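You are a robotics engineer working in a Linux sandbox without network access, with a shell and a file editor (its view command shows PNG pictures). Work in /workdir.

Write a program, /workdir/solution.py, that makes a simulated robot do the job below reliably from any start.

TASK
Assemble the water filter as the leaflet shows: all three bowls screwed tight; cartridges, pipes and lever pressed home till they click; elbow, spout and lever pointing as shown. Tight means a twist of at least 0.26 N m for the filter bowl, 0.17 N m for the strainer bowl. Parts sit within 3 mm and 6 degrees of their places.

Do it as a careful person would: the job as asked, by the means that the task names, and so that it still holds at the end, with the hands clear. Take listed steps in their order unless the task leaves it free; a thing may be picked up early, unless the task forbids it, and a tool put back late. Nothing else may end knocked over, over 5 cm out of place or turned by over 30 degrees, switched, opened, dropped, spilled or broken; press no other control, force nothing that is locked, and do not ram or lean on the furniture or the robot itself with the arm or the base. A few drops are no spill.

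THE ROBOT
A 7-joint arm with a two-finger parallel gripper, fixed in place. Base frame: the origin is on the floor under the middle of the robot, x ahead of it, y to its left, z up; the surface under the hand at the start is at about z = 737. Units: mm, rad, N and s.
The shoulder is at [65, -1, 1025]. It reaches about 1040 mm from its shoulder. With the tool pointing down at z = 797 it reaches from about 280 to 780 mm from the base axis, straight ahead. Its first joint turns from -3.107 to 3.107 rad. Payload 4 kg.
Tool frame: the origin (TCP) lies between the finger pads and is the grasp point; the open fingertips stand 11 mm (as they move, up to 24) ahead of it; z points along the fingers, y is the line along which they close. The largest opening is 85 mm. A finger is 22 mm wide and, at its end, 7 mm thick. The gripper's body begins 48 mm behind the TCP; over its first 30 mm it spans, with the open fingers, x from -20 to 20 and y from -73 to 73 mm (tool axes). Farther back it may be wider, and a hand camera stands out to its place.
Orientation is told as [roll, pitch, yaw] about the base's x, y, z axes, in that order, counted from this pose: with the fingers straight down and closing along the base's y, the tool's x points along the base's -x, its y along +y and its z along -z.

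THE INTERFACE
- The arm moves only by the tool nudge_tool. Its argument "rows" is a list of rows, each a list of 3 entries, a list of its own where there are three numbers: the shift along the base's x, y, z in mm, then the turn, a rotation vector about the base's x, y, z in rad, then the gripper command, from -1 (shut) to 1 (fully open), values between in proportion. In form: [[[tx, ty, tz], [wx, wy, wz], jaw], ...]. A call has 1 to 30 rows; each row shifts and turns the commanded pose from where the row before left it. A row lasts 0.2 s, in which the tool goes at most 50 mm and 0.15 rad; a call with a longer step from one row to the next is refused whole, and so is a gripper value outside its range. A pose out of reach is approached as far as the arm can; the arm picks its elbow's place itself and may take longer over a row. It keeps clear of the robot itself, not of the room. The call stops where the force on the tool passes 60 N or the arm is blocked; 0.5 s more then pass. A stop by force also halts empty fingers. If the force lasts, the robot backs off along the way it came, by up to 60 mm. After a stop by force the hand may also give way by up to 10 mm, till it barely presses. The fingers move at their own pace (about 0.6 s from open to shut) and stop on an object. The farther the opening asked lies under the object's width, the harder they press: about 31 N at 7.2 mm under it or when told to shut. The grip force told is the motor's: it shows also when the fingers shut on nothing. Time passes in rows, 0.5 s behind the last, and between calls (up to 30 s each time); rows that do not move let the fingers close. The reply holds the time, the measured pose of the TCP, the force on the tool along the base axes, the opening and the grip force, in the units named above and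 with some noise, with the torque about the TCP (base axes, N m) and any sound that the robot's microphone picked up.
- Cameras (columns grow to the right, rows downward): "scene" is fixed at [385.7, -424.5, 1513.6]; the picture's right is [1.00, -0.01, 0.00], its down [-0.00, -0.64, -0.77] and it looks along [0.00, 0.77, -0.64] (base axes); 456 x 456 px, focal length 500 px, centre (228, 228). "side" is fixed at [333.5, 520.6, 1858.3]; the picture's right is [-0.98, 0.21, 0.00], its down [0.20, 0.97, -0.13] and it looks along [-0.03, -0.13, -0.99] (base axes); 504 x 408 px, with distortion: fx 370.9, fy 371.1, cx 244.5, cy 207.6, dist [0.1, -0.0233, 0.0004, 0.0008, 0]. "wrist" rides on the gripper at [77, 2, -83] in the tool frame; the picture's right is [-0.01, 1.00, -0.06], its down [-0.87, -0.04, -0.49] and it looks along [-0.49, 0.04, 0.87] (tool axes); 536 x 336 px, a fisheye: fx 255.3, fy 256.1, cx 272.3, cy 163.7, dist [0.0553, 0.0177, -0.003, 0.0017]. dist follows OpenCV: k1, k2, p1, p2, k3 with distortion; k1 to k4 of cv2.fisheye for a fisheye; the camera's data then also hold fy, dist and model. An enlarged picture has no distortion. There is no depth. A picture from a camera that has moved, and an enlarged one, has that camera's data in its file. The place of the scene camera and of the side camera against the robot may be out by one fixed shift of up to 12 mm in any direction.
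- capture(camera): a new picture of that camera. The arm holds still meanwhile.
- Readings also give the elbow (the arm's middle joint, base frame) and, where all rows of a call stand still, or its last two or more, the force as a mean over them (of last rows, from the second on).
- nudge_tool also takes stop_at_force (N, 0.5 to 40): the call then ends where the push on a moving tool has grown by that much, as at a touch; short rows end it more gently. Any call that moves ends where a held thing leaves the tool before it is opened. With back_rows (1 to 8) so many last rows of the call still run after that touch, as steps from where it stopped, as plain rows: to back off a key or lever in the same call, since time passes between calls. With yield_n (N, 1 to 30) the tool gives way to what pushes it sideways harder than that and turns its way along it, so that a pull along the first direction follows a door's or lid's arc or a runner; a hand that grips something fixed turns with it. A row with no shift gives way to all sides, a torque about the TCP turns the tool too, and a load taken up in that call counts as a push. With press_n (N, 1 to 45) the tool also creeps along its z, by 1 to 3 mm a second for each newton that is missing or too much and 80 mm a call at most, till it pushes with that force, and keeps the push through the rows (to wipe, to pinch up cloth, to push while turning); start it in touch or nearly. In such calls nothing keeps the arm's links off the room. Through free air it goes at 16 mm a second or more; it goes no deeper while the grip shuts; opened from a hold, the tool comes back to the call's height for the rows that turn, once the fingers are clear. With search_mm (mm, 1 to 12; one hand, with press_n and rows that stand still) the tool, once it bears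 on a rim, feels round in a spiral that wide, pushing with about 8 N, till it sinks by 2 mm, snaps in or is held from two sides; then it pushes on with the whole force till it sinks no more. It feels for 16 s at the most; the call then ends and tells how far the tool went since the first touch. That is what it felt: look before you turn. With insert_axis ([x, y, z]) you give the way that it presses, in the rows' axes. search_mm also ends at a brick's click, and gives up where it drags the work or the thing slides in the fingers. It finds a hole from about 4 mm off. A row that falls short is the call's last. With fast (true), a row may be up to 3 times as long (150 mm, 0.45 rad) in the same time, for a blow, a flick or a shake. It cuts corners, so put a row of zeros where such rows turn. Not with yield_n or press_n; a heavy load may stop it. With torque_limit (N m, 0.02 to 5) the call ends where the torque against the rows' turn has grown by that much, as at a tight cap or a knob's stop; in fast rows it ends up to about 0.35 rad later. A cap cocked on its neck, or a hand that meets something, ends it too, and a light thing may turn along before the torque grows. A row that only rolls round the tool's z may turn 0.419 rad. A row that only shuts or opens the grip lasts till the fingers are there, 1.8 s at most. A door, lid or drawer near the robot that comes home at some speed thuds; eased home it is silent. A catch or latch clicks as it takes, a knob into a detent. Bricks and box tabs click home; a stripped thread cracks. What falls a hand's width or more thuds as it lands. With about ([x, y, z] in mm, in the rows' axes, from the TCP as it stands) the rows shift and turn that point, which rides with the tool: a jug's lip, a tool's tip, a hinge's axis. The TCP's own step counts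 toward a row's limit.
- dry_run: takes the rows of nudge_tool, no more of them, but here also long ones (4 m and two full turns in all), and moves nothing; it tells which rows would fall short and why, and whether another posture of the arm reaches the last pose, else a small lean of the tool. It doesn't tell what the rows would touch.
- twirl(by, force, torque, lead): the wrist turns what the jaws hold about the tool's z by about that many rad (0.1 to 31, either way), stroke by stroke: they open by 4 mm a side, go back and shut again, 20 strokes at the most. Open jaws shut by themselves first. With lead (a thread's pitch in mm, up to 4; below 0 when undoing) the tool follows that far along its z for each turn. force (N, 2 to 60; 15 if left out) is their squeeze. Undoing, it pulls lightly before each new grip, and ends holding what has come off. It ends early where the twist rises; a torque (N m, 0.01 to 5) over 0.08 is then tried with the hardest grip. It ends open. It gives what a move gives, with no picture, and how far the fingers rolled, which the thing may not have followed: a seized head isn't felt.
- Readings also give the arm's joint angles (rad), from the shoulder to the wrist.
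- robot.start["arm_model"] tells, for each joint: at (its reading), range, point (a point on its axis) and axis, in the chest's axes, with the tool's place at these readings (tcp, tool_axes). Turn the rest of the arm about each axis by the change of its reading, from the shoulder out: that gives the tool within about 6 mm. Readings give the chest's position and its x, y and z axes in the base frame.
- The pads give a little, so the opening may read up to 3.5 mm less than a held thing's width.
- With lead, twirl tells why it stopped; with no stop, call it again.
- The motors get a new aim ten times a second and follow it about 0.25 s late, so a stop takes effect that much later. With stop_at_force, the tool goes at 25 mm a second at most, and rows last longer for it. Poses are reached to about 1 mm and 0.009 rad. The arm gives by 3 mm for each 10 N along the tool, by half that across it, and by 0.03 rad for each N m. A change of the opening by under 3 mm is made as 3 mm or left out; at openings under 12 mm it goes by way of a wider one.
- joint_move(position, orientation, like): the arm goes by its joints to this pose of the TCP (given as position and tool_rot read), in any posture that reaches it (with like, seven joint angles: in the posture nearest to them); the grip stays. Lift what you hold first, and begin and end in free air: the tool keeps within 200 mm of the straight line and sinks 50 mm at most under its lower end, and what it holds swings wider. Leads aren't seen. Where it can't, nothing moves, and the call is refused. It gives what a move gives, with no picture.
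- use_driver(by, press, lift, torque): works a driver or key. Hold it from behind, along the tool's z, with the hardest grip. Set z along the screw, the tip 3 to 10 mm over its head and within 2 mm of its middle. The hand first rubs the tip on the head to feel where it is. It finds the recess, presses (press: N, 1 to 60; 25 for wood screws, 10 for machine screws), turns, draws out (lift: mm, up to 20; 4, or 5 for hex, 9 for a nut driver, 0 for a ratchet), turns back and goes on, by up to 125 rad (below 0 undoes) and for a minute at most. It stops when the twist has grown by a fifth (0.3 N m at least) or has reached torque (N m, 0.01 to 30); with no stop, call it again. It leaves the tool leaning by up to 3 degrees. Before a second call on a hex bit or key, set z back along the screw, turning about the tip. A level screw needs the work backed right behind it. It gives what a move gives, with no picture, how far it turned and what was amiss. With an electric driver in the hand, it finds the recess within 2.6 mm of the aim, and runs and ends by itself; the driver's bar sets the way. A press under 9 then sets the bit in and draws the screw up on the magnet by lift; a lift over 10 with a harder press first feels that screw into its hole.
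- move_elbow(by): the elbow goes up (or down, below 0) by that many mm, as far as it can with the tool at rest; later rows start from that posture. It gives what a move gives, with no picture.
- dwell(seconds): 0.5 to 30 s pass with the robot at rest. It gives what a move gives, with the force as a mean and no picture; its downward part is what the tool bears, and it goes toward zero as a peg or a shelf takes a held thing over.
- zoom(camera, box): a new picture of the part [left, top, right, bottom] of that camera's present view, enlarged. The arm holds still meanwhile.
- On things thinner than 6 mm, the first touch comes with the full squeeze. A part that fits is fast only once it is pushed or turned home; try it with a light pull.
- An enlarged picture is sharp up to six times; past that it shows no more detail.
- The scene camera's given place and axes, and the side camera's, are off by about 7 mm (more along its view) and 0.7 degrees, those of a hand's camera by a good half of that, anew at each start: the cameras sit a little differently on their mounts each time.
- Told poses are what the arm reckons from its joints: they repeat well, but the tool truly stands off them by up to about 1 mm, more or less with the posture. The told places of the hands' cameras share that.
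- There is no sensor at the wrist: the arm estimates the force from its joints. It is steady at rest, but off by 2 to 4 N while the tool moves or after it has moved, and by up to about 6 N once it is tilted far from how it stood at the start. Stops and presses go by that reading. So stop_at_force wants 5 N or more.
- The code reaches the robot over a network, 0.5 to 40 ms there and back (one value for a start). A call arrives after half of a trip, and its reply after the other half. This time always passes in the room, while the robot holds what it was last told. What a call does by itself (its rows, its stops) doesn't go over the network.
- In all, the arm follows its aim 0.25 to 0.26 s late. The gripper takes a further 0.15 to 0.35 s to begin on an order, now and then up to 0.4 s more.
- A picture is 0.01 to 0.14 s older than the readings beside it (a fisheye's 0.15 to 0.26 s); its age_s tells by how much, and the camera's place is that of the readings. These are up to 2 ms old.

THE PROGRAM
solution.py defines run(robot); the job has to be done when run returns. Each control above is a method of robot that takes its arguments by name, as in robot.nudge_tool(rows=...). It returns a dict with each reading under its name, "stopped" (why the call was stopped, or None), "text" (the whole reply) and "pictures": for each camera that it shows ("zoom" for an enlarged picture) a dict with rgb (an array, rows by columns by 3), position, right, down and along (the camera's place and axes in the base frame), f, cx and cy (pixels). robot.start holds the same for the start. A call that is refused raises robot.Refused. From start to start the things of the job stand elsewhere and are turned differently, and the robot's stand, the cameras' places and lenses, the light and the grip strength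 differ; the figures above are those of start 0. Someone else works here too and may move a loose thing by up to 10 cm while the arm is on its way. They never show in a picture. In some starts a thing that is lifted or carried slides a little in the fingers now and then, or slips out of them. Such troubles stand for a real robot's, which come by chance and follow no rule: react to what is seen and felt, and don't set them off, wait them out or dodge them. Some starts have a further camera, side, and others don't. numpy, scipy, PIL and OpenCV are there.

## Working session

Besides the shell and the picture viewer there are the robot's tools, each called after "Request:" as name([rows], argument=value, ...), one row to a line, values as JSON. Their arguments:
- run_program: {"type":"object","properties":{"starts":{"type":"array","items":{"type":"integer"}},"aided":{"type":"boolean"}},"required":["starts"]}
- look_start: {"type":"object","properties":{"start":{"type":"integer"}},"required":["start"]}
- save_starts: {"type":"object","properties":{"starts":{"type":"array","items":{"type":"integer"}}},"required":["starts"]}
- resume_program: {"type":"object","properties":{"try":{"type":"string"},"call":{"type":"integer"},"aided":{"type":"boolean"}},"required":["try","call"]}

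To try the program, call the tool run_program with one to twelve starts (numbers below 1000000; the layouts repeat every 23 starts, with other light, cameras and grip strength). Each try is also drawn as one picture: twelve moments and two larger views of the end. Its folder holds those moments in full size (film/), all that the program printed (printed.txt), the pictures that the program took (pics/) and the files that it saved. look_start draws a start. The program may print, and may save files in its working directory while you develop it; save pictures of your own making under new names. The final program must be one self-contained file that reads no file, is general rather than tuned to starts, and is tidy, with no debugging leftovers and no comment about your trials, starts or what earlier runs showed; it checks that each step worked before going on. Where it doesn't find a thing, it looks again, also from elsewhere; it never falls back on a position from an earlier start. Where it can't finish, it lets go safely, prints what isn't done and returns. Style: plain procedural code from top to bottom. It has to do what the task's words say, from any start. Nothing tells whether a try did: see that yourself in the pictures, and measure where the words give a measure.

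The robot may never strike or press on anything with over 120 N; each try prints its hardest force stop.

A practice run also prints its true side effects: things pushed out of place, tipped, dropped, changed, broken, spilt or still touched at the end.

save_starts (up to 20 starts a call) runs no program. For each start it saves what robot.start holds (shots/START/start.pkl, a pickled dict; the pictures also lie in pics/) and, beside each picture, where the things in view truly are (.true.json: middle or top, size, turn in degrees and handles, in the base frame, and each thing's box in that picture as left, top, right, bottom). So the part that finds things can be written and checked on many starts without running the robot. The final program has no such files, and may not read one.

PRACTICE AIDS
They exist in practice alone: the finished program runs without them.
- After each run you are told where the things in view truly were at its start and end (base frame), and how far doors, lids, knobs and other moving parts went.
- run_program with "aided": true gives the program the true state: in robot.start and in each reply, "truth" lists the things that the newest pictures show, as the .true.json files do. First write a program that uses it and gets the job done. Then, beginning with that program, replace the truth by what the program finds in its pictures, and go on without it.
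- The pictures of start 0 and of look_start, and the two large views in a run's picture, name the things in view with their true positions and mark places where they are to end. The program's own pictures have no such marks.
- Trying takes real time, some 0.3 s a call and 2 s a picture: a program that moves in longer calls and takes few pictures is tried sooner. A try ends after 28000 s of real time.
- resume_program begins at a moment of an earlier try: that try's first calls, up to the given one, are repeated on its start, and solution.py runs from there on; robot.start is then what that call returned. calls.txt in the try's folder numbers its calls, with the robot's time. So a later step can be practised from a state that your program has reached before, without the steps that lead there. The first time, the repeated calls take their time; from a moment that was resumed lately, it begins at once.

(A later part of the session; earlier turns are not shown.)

Request:
run_program(starts=[12,13,14,15,16,17,18,19,20,21,22,69])

```text
start 12: the program ran to its end; ended at 1743 s after 794 calls; force stops 0; side effects: none; picture: runs/021_start12/film.png
truly, at the start (base frame, mm): filter manifold middle [498.0, 262.0, 773.0], turned -53.0 degrees; seal ring middle [259.0, 474.0, 765.0], turned -76.0 degrees; seal ring middle [281.0, 389.0, 765.0], turned -76.0 degrees; strainer gauze middle [604.0, 85.0, 768.0], turned 137.0 degrees; white cartridge middle [296.0, 285.0, 763.0], turned -16.0 degrees; black cartridge middle [411.0, 184.0, 763.0], turned -33.0 degrees; filter bowl middle [373.0, 515.0, 773.0], turned 141.0 degrees; filter bowl middle [393.0, 668.0, 773.0], turned -69.0 degrees; strainer bowl middle [677.0, -35.0, 765.0], turned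 -132.0 degrees; link pipe middle [703.0, 37.0, 781.0], turned 132.0 degrees; inlet elbow middle [537.0, 32.0, 754.0], turned -21.0 degrees; curved spout middle [776.0, 47.0, 825.0], turned -48.0 degrees; tap lever middle [654.0, -119.0, 757.0], turned 62.0 degrees; seal rest middle [270.0, 432.0, 755.0], turned -76.0 degrees; leaflet middle [646.0, 360.0, 871.0], turned -52.0 degrees; burner cap middle [58.0, 614.0, 754.0], turned -52.0 degrees
truly, at the end (base frame, mm): filter manifold middle [498.0, 263.0, 773.0], turned -53.0 degrees; seal ring middle [508.0, 284.0, 780.0], turned -70.0 degrees; seal ring middle [553.0, 222.0, 780.0], turned -72.0 degrees; strainer gauze middle [466.0, 341.0, 799.0], turned 126.0 degrees; white cartridge middle [508.0, 284.0, 823.0], turned -54.0 degrees; black cartridge middle [554.0, 222.0, 823.0], turned -69.0 degrees; filter bowl middle [508.0, 284.0, 834.0], turned -30.0 degrees; filter bowl middle [554.0, 222.0, 834.0], turned -60.0 degrees; strainer bowl middle [466.0, 341.0, 805.0], turned -114.0 degrees; link pipe middle [482.0, 217.0, 809.0], turned 126.0 degrees; inlet elbow middle [391.0, 350.0, 805.0], turned -54.0 degrees; curved spout middle [616.0, 156.0, 853.0], turned -54.0 degrees; tap lever middle [534.0, 142.0, 794.0], turned -54.0 degrees; pipe rack middle [755.0, 20.0, 758.0], turned -48.0 degrees; leaflet middle [646.0, 360.0, 871.0], turned -52.0 degrees
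The water filter is assembled.

start 13: the program ran to its end; ended at 1880 s after 803 calls; force stops 0; side effects: none; picture: runs/021_start13/film.png
truly, at the start (base frame, mm): filter manifold middle [580.0, 220.0, 772.0], turned -52.0 degrees; seal ring middle [247.0, 443.0, 762.0], turned -45.0 degrees; seal ring middle [316.0, 375.0, 762.0], turned -45.0 degrees; strainer gauze middle [664.0, -44.0, 768.0], turned 165.0 degrees; white cartridge middle [376.0, 301.0, 762.0], turned 35.0 degrees; black cartridge middle [431.0, 204.0, 762.0], turned -125.0 degrees; filter bowl middle [483.0, 544.0, 773.0], turned 127.0 degrees; filter bowl middle [332.0, 543.0, 773.0], turned 143.0 degrees; strainer bowl middle [908.0, -93.0, 765.0], turned 114.0 degrees; link pipe middle [723.0, 6.0, 781.0], turned 132.0 degrees; inlet elbow middle [893.0, 74.0, 753.0], turned 146.0 degrees; curved spout middle [797.0, 16.0, 825.0], turned -48.0 degrees; tap lever middle [752.0, -152.0, 757.0], turned -138.0 degrees; leaflet middle [714.0, 348.0, 877.0], turned -49.0 degrees
truly, at the end (base frame, mm): filter manifold middle [580.0, 222.0, 772.0], turned -55.0 degrees; seal ring middle [590.0, 243.0, 780.0], turned -55.0 degrees; seal ring middle [635.0, 179.0, 780.0], turned -55.0 degrees; strainer gauze middle [550.0, 302.0, 799.0], turned -161.0 degrees; white cartridge middle [590.0, 243.0, 824.0], turned -71.0 degrees; black cartridge middle [635.0, 179.0, 824.0], turned -85.0 degrees; filter bowl middle [635.0, 179.0, 834.0], turned 82.0 degrees; filter bowl middle [590.0, 243.0, 834.0], turned 7.0 degrees; strainer bowl middle [550.0, 302.0, 805.0], turned -92.0 degrees; link pipe middle [562.0, 176.0, 809.0], turned 124.0 degrees; inlet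 elbow middle [474.0, 314.0, 805.0], turned -55.0 degrees; curved spout middle [696.0, 110.0, 854.0], turned -56.0 degrees; tap lever middle [612.0, 99.0, 794.0], turned -56.0 degrees; pipe rack middle [775.0, -10.0, 757.0], turned -48.0 degrees; leaflet middle [714.0, 348.0, 877.0], turned -49.0 degrees
The water filter is assembled.

start 14: the program ran to its end; ended at 2027 s after 968 calls; force stops 0; side effects: none; picture: runs/021_start14/film.png
truly, at the start (base frame, mm): filter manifold middle [356.0, 292.0, 760.0], turned 140.0 degrees; seal ring middle [60.0, 451.0, 751.0], turned -43.0 degrees; seal ring middle [122.0, 393.0, 751.0], turned -43.0 degrees; strainer gauze middle [464.0, 122.0, 756.0], turned 97.0 degrees; white cartridge middle [69.0, 575.0, 750.0], turned 173.0 degrees; black cartridge middle [102.0, 704.0, 750.0], turned 133.0 degrees; filter bowl middle [198.0, 502.0, 761.0], turned 129.0 degrees; filter bowl middle [240.0, 613.0, 761.0], turned 104.0 degrees; strainer bowl middle [526.0, 134.0, 753.0], turned 104.0 degrees; link pipe middle [641.0, 178.0, 769.0], turned 123.0 degrees; inlet elbow middle [619.0, 80.0, 741.0], turned -178.0 degrees; curved spout middle [717.0, 176.0, 814.0], turned -57.0 degrees; tap lever middle [453.0, 62.0, 745.0], turned 60.0 degrees; yellow tray middle [658.0, -324.0, 750.0], turned -38.0 degrees; glass knob middle [804.0, -193.0, 751.0], turned -2.0 degrees; pipe rack middle [691.0, 153.0, 745.0], turned -57.0 degrees
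truly, at the end (base frame, mm): filter manifold middle [356.0, 292.0, 760.0], turned 139.0 degrees; seal ring middle [350.0, 268.0, 769.0], turned -68.0 degrees; seal ring middle [291.0, 320.0, 769.0], turned -53.0 degrees; strainer gauze middle [406.0, 221.0, 788.0], turned 102.0 degrees; white cartridge middle [351.0, 268.0, 813.0], turned -69.0 degrees; black cartridge middle [291.0, 320.0, 813.0], turned -173.0 degrees; filter bowl middle [291.0, 320.0, 823.0], turned -162.0 degrees; filter bowl middle [351.0, 268.0, 823.0], turned -73.0 degrees; strainer bowl middle [405.0, 221.0, 794.0], turned -179.0 degrees; link pipe middle [362.0, 342.0, 798.0], turned 139.0 degrees; inlet elbow middle [482.0, 228.0, 794.0], turned 139.0 degrees; curved spout middle [213.0, 372.0, 843.0], turned 139.0 degrees; tap lever middle [293.0, 405.0, 783.0], turned 139.0 degrees; seal rest middle [91.0, 422.0, 742.0], turned -43.0 degrees; leaflet middle [485.0, 433.0, 861.0], turned -39.0 degrees; burner cap middle [-118.0, 585.0, 742.0], turned -46.0 degrees
The water filter is assembled.

start 15: the program ran to its end; ended at 1759 s after 810 calls; force stops 0; side effects: none; picture: runs/021_start15/film.png
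truly, at the start (base frame, mm): filter manifold middle [526.0, 255.0, 760.0], turned -42.0 degrees; seal ring middle [168.0, 440.0, 749.0], turned -26.0 degrees; seal ring middle [250.0, 401.0, 749.0], turned -26.0 degrees; strainer gauze middle [419.0, 212.0, 755.0], turned -133.0 degrees; white cartridge middle [257.0, 504.0, 749.0], turned -55.0 degrees; black cartridge middle [321.0, 286.0, 749.0], turned 107.0 degrees; filter bowl middle [350.0, 512.0, 760.0], turned 149.0 degrees; filter bowl middle [371.0, 639.0, 760.0], turned -16.0 degrees; strainer bowl middle [608.0, 22.0, 751.0], turned -1.0 degrees; link pipe middle [793.0, 129.0, 769.0], turned 133.0 degrees; inlet elbow middle [754.0, -13.0, 739.0], turned 107.0 degrees; curved spout middle [874.0, 142.0, 817.0], turned -47.0 degrees; tap lever middle [670.0, -62.0, 743.0], turned -67.0 degrees; yellow tray middle [840.0, -342.0, 748.0], turned -36.0 degrees
truly, at the end (base frame, mm): filter manifold middle [526.0, 255.0, 760.0], turned -42.0 degrees; seal ring middle [596.0, 224.0, 768.0], turned -22.0 degrees; seal ring middle [532.0, 280.0, 768.0], turned -22.0 degrees; strainer gauze middle [473.0, 333.0, 789.0], turned -115.0 degrees; white cartridge middle [532.0, 280.0, 816.0], turned 138.0 degrees; black cartridge middle [596.0, 224.0, 816.0], turned -92.0 degrees; filter bowl middle [532.0, 280.0, 827.0], turned -153.0 degrees; filter bowl middle [596.0, 224.0, 827.0], turned -44.0 degrees; strainer bowl middle [474.0, 332.0, 796.0], turned 105.0 degrees; link pipe middle [519.0, 202.0, 800.0], turned 138.0 degrees; inlet elbow middle [391.0, 325.0, 796.0], turned -41.0 degrees; curved spout middle [679.0, 167.0, 849.0], turned -41.0 degrees; tap lever middle [593.0, 132.0, 784.0],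 turned -40.0 degrees; leaflet middle [643.0, 387.0, 869.0], turned -42.0 degrees; pipe rack middle [850.0, 111.0, 743.0], turned -46.0 degrees
The water filter is assembled.

start 16: the program ran to its end; ended at 1757 s after 772 calls; force stops 0; side effects: none; picture: runs/021_start16/film.png
truly, at the start (base frame, mm): filter manifold middle [467.0, 258.0, 773.0], turned 151.0 degrees; seal ring middle [108.0, 474.0, 761.0], turned -49.0 degrees; seal ring middle [170.0, 401.0, 761.0], turned -49.0 degrees; strainer gauze middle [632.0, 33.0, 768.0], turned 29.0 degrees; white cartridge middle [166.0, 531.0, 763.0], turned -60.0 degrees; black cartridge middle [250.0, 435.0, 763.0], turned -56.0 degrees; filter bowl middle [269.0, 562.0, 774.0], turned -41.0 degrees; filter bowl middle [324.0, 706.0, 774.0], turned -23.0 degrees; strainer bowl middle [818.0, 266.0, 765.0], turned -44.0 degrees; link pipe middle [679.0, 128.0, 783.0], turned 156.0 degrees; inlet elbow middle [696.0, -7.0, 752.0], turned -21.0 degrees; curved spout middle [747.0, 170.0, 830.0], turned -24.0 degrees; tap lever middle [779.0, -68.0, 757.0], turned -37.0 degrees; seal rest middle [139.0, 438.0, 752.0], turned -49.0 degrees; leaflet middle [554.0, 460.0, 878.0], turned -38.0 degrees; burner cap middle [-47.0, 597.0, 753.0], turned -67.0 degrees
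truly, at the end (base frame, mm): filter manifold middle [467.0, 258.0, 773.0], turned 151.0 degrees; seal ring middle [393.0, 272.0, 782.0], turned -49.0 degrees; seal ring middle [467.0, 231.0, 782.0], turned -64.0 degrees; strainer gauze middle [534.0, 195.0, 802.0], turned 29.0 degrees; white cartridge middle [466.0, 232.0, 829.0], turned -74.0 degrees; black cartridge middle [393.0, 273.0, 829.0], turned 151.0 degrees; filter bowl middle [393.0, 273.0, 840.0], turned 64.0 degrees; filter bowl middle [466.0, 232.0, 840.0], turned 156.0 degrees; strainer bowl middle [534.0, 195.0, 809.0], turned 40.0 degrees; link pipe middle [462.0, 311.0, 813.0], turned -29.0 degrees; inlet elbow middle [612.0, 219.0, 809.0], turned 151.0 degrees; curved spout middle [301.0, 311.0, 861.0], turned 150.0 degrees; tap lever middle [377.0, 362.0, 797.0], turned 151.0 degrees; seal rest middle [139.0, 438.0, 752.0], turned -49.0 degrees; leaflet middle [554.0, 460.0, 878.0], turned -38.0 degrees
The water filter is assembled.

start 17: the program ran to its end; ended at 1744 s after 783 calls; force stops 0; side effects: none; picture: runs/021_start17/film.png
truly, at the start (base frame, mm): filter manifold middle [390.0, 307.0, 762.0], turned -45.0 degrees; seal ring middle [52.0, 493.0, 752.0], turned -48.0 degrees; seal ring middle [113.0, 425.0, 752.0], turned -48.0 degrees; strainer gauze middle [373.0, 162.0, 758.0], turned 3.0 degrees; white cartridge middle [120.0, 540.0, 752.0], turned -31.0 degrees; black cartridge middle [219.0, 485.0, 752.0], turned -31.0 degrees; filter bowl middle [230.0, 698.0, 763.0], turned -121.0 degrees; filter bowl middle [62.0, 617.0, 763.0], turned -167.0 degrees; strainer bowl middle [558.0, 20.0, 755.0], turned 121.0 degrees; link pipe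 middle [694.0, 238.0, 771.0], turned 91.0 degrees; inlet elbow middle [538.0, 136.0, 743.0], turned -143.0 degrees; curved spout middle [755.0, 198.0, 814.0], turned -89.0 degrees; tap lever middle [609.0, 86.0, 747.0], turned -48.0 degrees; seal rest middle [82.0, 459.0, 744.0], turned -48.0 degrees; burner cap middle [-90.0, 601.0, 744.0], turned -48.0 degrees; leaflet middle [473.0, 478.0, 863.0], turned -43.0 degrees
truly, at the end (base frame, mm): filter manifold middle [367.0, 312.0, 762.0], turned -73.0 degrees; seal ring middle [384.0, 329.0, 770.0], turned -76.0 degrees; seal ring middle [406.0, 255.0, 770.0], turned -76.0 degrees; strainer gauze middle [364.0, 396.0, 789.0], turned 79.0 degrees; white cartridge middle [384.0, 328.0, 812.0], turned 106.0 degrees; black cartridge middle [406.0, 255.0, 812.0], turned -119.0 degrees; filter bowl middle [384.0, 328.0, 823.0], turned 124.0 degrees; filter bowl middle [406.0, 255.0, 823.0], turned -55.0 degrees; strainer bowl middle [364.0, 395.0, 794.0], turned -168.0 degrees; link pipe middle [336.0, 274.0, 798.0], turned 107.0 degrees; inlet elbow middle [297.0, 429.0, 794.0], turned -74.0 degrees; curved spout middle [442.0, 172.0, 842.0], turned -74.0 degrees; tap lever middle [360.0, 186.0, 784.0], turned -72.0 degrees; pipe rack middle [722.0, 192.0, 747.0], turned -89.0 degrees; leaflet middle [496.0, 497.0, 863.0], turned -40.0 degrees
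The water filter is assembled.

start 18: the program ran to its end; ended at 2135 s after 1027 calls; force stops 0; side effects: none; picture: runs/021_start18/film.png
truly, at the start (base frame, mm): filter manifold middle [423.0, 221.0, 762.0], turned -35.0 degrees; seal ring middle [116.0, 381.0, 754.0], turned -45.0 degrees; seal ring middle [182.0, 315.0, 754.0], turned -45.0 degrees; strainer gauze middle [774.0, -66.0, 758.0], turned 110.0 degrees; white cartridge middle [166.0, 450.0, 753.0], turned -21.0 degrees; black cartridge middle [307.0, 446.0, 753.0], turned 69.0 degrees; filter bowl middle [331.0, 588.0, 763.0], turned -8.0 degrees; filter bowl middle [194.0, 560.0, 763.0], turned -3.0 degrees; strainer bowl middle [624.0, -28.0, 755.0], turned -159.0 degrees; link pipe middle [769.0, 83.0, 771.0], turned 141.0 degrees; inlet elbow middle [666.0, -115.0, 743.0], turned 37.0 degrees; curved spout middle [840.0, 105.0, 815.0], turned -39.0 degrees; tap lever middle [443.0, 75.0, 747.0], turned -143.0 degrees; leaflet middle [563.0, 370.0, 865.0], turned -42.0 degrees
truly, at the end (base frame, mm): filter manifold middle [422.0, 222.0, 762.0], turned -39.0 degrees; seal ring middle [488.0, 197.0, 770.0], turned -107.0 degrees; seal ring middle [427.0, 246.0, 770.0], turned 69.0 degrees; strainer gauze middle [370.0, 290.0, 790.0], turned 87.0 degrees; white cartridge middle [426.0, 245.0, 814.0], turned 111.0 degrees; black cartridge middle [487.0, 197.0, 814.0], turned -69.0 degrees; filter bowl middle [426.0, 245.0, 824.0], turned 47.0 degrees; filter bowl middle [487.0, 197.0, 824.0], turned -156.0 degrees; strainer bowl middle [370.0, 290.0, 795.0], turned 163.0 degrees; link pipe middle [418.0, 172.0, 799.0], turned 141.0 degrees; inlet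 elbow middle [295.0, 279.0, 795.0], turned -39.0 degrees; curved spout middle [566.0, 148.0, 844.0], turned -39.0 degrees; tap lever middle [488.0, 113.0, 784.0], turned -39.0 degrees; leaflet middle [563.0, 370.0, 865.0], turned -42.0 degrees; pipe rack middle [823.0, 74.0, 748.0], turned -38.0 degrees
The water filter is assembled.

start 19: the program ran to its end; ended at 1632 s after 724 calls; force stops 0; side effects: none; picture: runs/021_start19/film.png
truly, at the start (base frame, mm): filter manifold middle [452.0, 301.0, 764.0], turned -46.0 degrees; seal ring middle [177.0, 476.0, 751.0], turned -44.0 degrees; seal ring middle [241.0, 415.0, 751.0], turned -44.0 degrees; strainer gauze middle [463.0, 134.0, 759.0], turned -100.0 degrees; white cartridge middle [130.0, 571.0, 753.0], turned -172.0 degrees; black cartridge middle [317.0, 500.0, 753.0], turned 2.0 degrees; filter bowl middle [375.0, 634.0, 764.0], turned -149.0 degrees; filter bowl middle [282.0, 683.0, 764.0], turned 42.0 degrees; strainer bowl middle [388.0, 187.0, 755.0], turned 88.0 degrees; link pipe middle [674.0, 109.0, 774.0], turned 133.0 degrees; inlet elbow middle [614.0, 77.0, 742.0], turned -146.0 degrees; curved spout middle [756.0, 123.0, 823.0], turned -47.0 degrees; tap lever middle [791.0, 265.0, 746.0], turned -38.0 degrees; leaflet middle [593.0, 414.0, 863.0], turned -47.0 degrees; pipe rack middle [734.0, 92.0, 747.0], turned -47.0 degrees
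truly, at the end (base frame, mm): filter manifold middle [454.0, 305.0, 764.0], turned -52.0 degrees; seal ring middle [465.0, 329.0, 773.0], turned -50.0 degrees; seal ring middle [518.0, 260.0, 773.0], turned -51.0 degrees; strainer gauze middle [415.0, 393.0, 794.0], turned -41.0 degrees; white cartridge middle [464.0, 330.0, 821.0], turned 128.0 degrees; black cartridge middle [518.0, 261.0, 821.0], turned -68.0 degrees; filter bowl middle [464.0, 330.0, 833.0], turned -11.0 degrees; filter bowl middle [518.0, 261.0, 833.0], turned 123.0 degrees; strainer bowl middle [416.0, 393.0, 800.0], turned -145.0 degrees; link pipe middle [436.0, 253.0, 805.0], turned 127.0 degrees; inlet elbow middle [331.0, 402.0, 800.0], turned -52.0 degrees; curved spout middle [590.0, 187.0, 855.0], turned -53.0 degrees; tap lever middle [497.0, 169.0, 788.0], turned -52.0 degrees; pipe rack middle [734.0, 92.0, 747.0], turned -47.0 degrees; leaflet middle [594.0, 414.0, 863.0], turned -48.0 degrees
The water filter is assembled.

start 20: the simulator could not run this start; take another

start 21: the program ran to its end; ended at 1798 s after 803 calls; force stops 0; side effects: none; picture: runs/021_start21/film.png
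truly, at the start (base frame, mm): filter manifold middle [395.0, 264.0, 773.0], turned -45.0 degrees; seal ring middle [106.0, 439.0, 761.0], turned -54.0 degrees; seal ring middle [161.0, 364.0, 761.0], turned -54.0 degrees; strainer gauze middle [555.0, 0.0, 768.0], turned -34.0 degrees; white cartridge middle [29.0, 582.0, 761.0], turned -76.0 degrees; black cartridge middle [189.0, 677.0, 761.0], turned -149.0 degrees; filter bowl middle [204.0, 476.0, 773.0], turned 138.0 degrees; filter bowl middle [272.0, 589.0, 773.0], turned 111.0 degrees; strainer bowl middle [502.0, 37.0, 764.0], turned -126.0 degrees; link pipe middle [620.0, 135.0, 783.0], turned 119.0 degrees; inlet elbow middle [740.0, 236.0, 751.0], turned -88.0 degrees; curved spout middle [704.0, 128.0, 832.0], turned -61.0 degrees; tap lever middle [346.0, 150.0, 755.0], turned -97.0 degrees; leaflet middle [517.0, 425.0, 877.0], turned -42.0 degrees; seal rest middle [133.0, 402.0, 752.0], turned -54.0 degrees
truly, at the end (base frame, mm): filter manifold middle [395.0, 264.0, 773.0], turned -45.0 degrees; seal ring middle [403.0, 290.0, 782.0], turned -53.0 degrees; seal ring middle [465.0, 227.0, 782.0], turned -55.0 degrees; strainer gauze middle [346.0, 347.0, 803.0], turned 78.0 degrees; white cartridge middle [403.0, 290.0, 831.0], turned 134.0 degrees; black cartridge middle [465.0, 228.0, 831.0], turned -75.0 degrees; filter bowl middle [403.0, 290.0, 842.0], turned -125.0 degrees; filter bowl middle [465.0, 228.0, 842.0], turned -110.0 degrees; strainer bowl middle [346.0, 347.0, 810.0], turned -16.0 degrees; link pipe middle [385.0, 210.0, 814.0], turned 135.0 degrees; inlet elbow middle [261.0, 345.0, 810.0], turned -46.0 degrees; curved spout middle [547.0, 164.0, 864.0], turned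 -45.0 degrees; tap lever middle [456.0, 134.0, 797.0], turned -45.0 degrees; pipe rack middle [674.0, 104.0, 756.0], turned -61.0 degrees; leaflet middle [517.0, 425.0, 877.0], turned -42.0 degrees
The water filter is assembled.

start 22: the program ran to its end; ended at 1584 s after 735 calls; force stops 0; side effects: none; picture: runs/021_start22/film.png
truly, at the start (base frame, mm): filter manifold middle [517.0, 295.0, 757.0], turned -45.0 degrees; seal ring middle [227.0, 453.0, 748.0], turned -59.0 degrees; seal ring middle [277.0, 371.0, 748.0], turned -59.0 degrees; strainer gauze middle [399.0, 246.0, 753.0], turned -83.0 degrees; white cartridge middle [267.0, 596.0, 747.0], turned 108.0 degrees; black cartridge middle [80.0, 534.0, 747.0], turned -31.0 degrees; filter bowl middle [437.0, 654.0, 758.0], turned -160.0 degrees; filter bowl middle [360.0, 513.0, 758.0], turned 40.0 degrees; strainer bowl middle [577.0, 92.0, 749.0], turned -42.0 degrees; link pipe middle [742.0, 98.0, 767.0], turned 139.0 degrees; inlet elbow middle [753.0, -28.0, 737.0], turned -117.0 degrees; curved spout middle [817.0, 119.0, 813.0], turned -41.0 degrees; tap lever middle [701.0, 24.0, 741.0], turned 124.0 degrees; pipe rack middle [799.0, 89.0, 742.0], turned -41.0 degrees
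truly, at the end (base frame, mm): filter manifold middle [517.0, 296.0, 757.0], turned -45.0 degrees; seal ring middle [524.0, 320.0, 766.0], turned -58.0 degrees; seal ring middle [582.0, 261.0, 766.0], turned -58.0 degrees; strainer gauze middle [472.0, 373.0, 786.0], turned -62.0 degrees; white cartridge middle [525.0, 320.0, 811.0], turned 135.0 degrees; black cartridge middle [583.0, 261.0, 811.0], turned -105.0 degrees; filter bowl middle [583.0, 261.0, 822.0], turned -38.0 degrees; filter bowl middle [525.0, 320.0, 822.0], turned 157.0 degrees; strainer bowl middle [471.0, 373.0, 792.0], turned 160.0 degrees; link pipe middle [507.0, 245.0, 796.0], turned 135.0 degrees; inlet elbow middle [391.0, 371.0, 792.0], turned -45.0 degrees; curved spout middle [659.0, 202.0, 843.0], turned -45.0 degrees; tap lever middle [574.0, 174.0, 781.0], turned -46.0 degrees; pipe rack middle [799.0, 88.0, 742.0], turned -41.0 degrees; leaflet middle [642.0, 420.0, 868.0], turned -45.0 degrees
The water filter is assembled.

start 69: the program ran to its end; ended at 1677 s after 825 calls; force stops 0; side effects: none; picture: runs/021_start69/film.png
truly, at the start (base frame, mm): filter manifold middle [311.0, 361.0, 764.0], turned 136.0 degrees; seal ring middle [-32.0, 541.0, 753.0], turned -27.0 degrees; seal ring middle [50.0, 498.0, 753.0], turned -27.0 degrees; strainer gauze middle [279.0, 254.0, 759.0], turned 8.0 degrees; white cartridge middle [117.0, 375.0, 754.0], turned -73.0 degrees; black cartridge middle [137.0, 548.0, 754.0], turned -146.0 degrees; filter bowl middle [171.0, 783.0, 765.0], turned 118.0 degrees; filter bowl middle [68.0, 700.0, 765.0], turned 1.0 degrees; strainer bowl middle [353.0, 152.0, 756.0], turned -77.0 degrees; link pipe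 middle [482.0, 188.0, 773.0], turned 123.0 degrees; inlet elbow middle [656.0, 73.0, 744.0], turned -159.0 degrees; curved spout middle [561.0, 186.0, 820.0], turned -57.0 degrees; tap lever middle [719.0, 301.0, 748.0], turned 53.0 degrees; pipe rack middle [535.0, 162.0, 748.0], turned -57.0 degrees
truly, at the end (base frame, mm): filter manifold middle [311.0, 360.0, 764.0], turned 135.0 degrees; seal ring middle [304.0, 336.0, 772.0], turned -26.0 degrees; seal ring middle [245.0, 394.0, 772.0], turned -27.0 degrees; strainer gauze middle [357.0, 283.0, 793.0], turned 8.0 degrees; white cartridge middle [304.0, 336.0, 818.0], turned -30.0 degrees; black cartridge middle [245.0, 394.0, 819.0], turned -165.0 degrees; filter bowl middle [245.0, 394.0, 829.0], turned 35.0 degrees; filter bowl middle [304.0, 336.0, 829.0], turned 167.0 degrees; strainer bowl middle [358.0, 283.0, 799.0], turned -161.0 degrees; link pipe middle [320.0, 412.0, 803.0], turned 135.0 degrees; inlet elbow middle [438.0, 286.0, 799.0], turned 136.0 degrees; curved spout middle [167.0, 454.0, 850.0], turned 136.0 degrees; tap lever middle [253.0, 483.0, 787.0], turned 136.0 degrees; seal rest middle [9.0, 520.0, 744.0], turned -27.0 degrees; burner cap middle [-211.0, 603.0, 744.0], turned 8.0 degrees; leaflet middle [454.0, 506.0, 862.0], turned -44.0 degrees
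The water filter is assembled.
```

```bash
cd /workdir && ls && ls src dev && wc -l src/*
```

```text
__pycache__
base.py
build.sh
dev
ed.py
lg.sh
mont.py
ortho0.py
pics
resume.sh
runs
shots
solution.py
src
start0
t1.py
tmp
dev:
collect1.py
collect2.py
drops.py
full.py
harness.py
kin.py
lib.py
manfit.py
manmodel.py
mkcache.py
odd.py
puts.py
screws.py
show.py
story.py
t_any.py
t_carry.py
t_false.py
t_fit.py
t_lever.py
t_man.py
t_plan.py
t_resc.py
t_room.py
t_search.py
t_track.py
t_why.py
x1.py
x2.py
xlib.py

src:
10_geom.py
20_arm.py
30_camera.py
40_edges.py
50_room.py
60_kit.py
70_find.py
75_stock.py
80_grip.py
85_hand.py
90_steps.py
   144 src/10_geom.py
   261 src/20_arm.py
    96 src/30_camera.py
    67 src/40_edges.py
   232 src/50_room.py
   109 src/60_kit.py
   223 src/70_find.py
   222 src/75_stock.py
   205 src/80_grip.py
   171 src/85_hand.py
   386 src/90_steps.py
  2116 total
```

```bash
cd /workdir && python dev/story.py 021 | sed -E 's/T\([^)]*\) ?//g' | grep -E "==|!|lost|MOVED|FORCE|pressF|push|NOPLAN|FAIL|left|refind" | cut -c1-420
```

```text
== 021_start12
1 ok @94  P0.3 put E42.0/17 push E34.8/8 push E35.2/7 P1.8 lost E33.7/1
== 021_start13
10 ok @702  P0.3 put pressF E40.9/0 pressT push E39.4/0
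== 021_start14
3 ok @184  P1.4 put! lay P1.3 put! lay P1.3 put pressT E32.4/0
== 021_start15
5 ok @295  P1.5 #313left lost P0.3 put E43.2/0 screwT E37.8/0
== 021_start16
== 021_start17
4 ok @218 MOVED13 P0.7 put E43.8/0 screwT refindT E38.0/0
7 ok @438 MOVED8 P0.8 put E37.5/0 screwT E32.6/0
== 021_start18
0 ok @54  P0.3 put E! E! LOC! E! E! P0.4 put E! E! P1.5 lost i P0.8 put E41.8/17 push E34.4/0
10 ok @912  P0.6 put pressF E39.7/0
== 021_start19
5 ok @299 MOVED4 P2.0 put E45.3/0 screwT E38.2/0
== 021_start21
1 ok @97  P0.2 put E35.9/8 push E35.6/8 push E36.0/1
== 021_start22
== 021_start69
5 ok @301  P2.6 put! lay P0.8 put E44.8/0 screwT E38.2/0
```

```bash
cd /workdir && python dev/story.py 021_start17 | cut -c1-600; python dev/story.py 021_start19 | cut -c1-600; ls runs/021_start17 | head -30; cat runs/021_start17/printed.txt
```

```text
== 021_start17
0 ok @54  P0.2 put E34.1/0
1 ok @94  P0.3 put E34.5/0
2 ok @137  P0.6 put pressT E33.0/0
3 ok @177  P0.7 put pressT E32.6/0
4 ok @218 MOVED13 P0.7 put E43.8/0 screwT refindT E38.0/0
5 ok @312  P0.3 put E43.6/0 screwT E37.3/0
6 ok @391  i P0.1 put E32.8/0
7 ok @438 MOVED8 P0.8 put E37.5/0 screwT E32.6/0
8 ok @540  P1.3 put E34.4/0 pressT pp E32.9/0
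9 ok @604  P1.9 put E35.2/0 pressT pp E33.8/0
10 ok @668  P0.5 put E40.9/0 pressT pp E39.3/0
11 ok @736  P0.3 put pressT E32.9/0
== 021_start19
0 ok @54  P0.1 put E34.0/0
1 ok @94  P0.2 put E34.5/0
2 ok @134  P0.6 put pressT E33.1/0
3 ok @176  P0.9 put pressT E32.6/0
4 ok @219  P0.6 put E45.1/0 screwT E38.1/0
5 ok @299 MOVED4 P2.0 put E45.3/0 screwT E38.2/0
6 ok @377  P0.1 put E33.2/0
7 ok @415  P1.2 put E36.8/0 screwT E32.8/0
8 ok @508  P1.2 put pressT E33.2/0
9 ok @549  p3.3 lay P1.3 put E34.8/0 pressT pp E33.7/0
10 ok @637  P4.5 put pressT E39.4/0
11 ok @680  P0.1 put pressT E34.8/0
c_0.pkl
c_1.pkl
c_10.pkl
c_11.pkl
c_2.pkl
c_3.pkl
c_4.pkl
c_5.pkl
c_6.pkl
c_7.pkl
c_8.pkl
c_9.pkl
calls.txt
f0043.jpg
f0044.jpg
f0045.jpg
f0051.jpg
f0054.jpg
f0060.jpg
f0063.jpg
f0067.jpg
f0072.jpg
f0073.jpg
f0077.jpg
f0078.jpg
f0079.jpg
f0080.jpg
f0089.jpg
f0092.jpg
f0093.jpg
The water filter is assembled.
```

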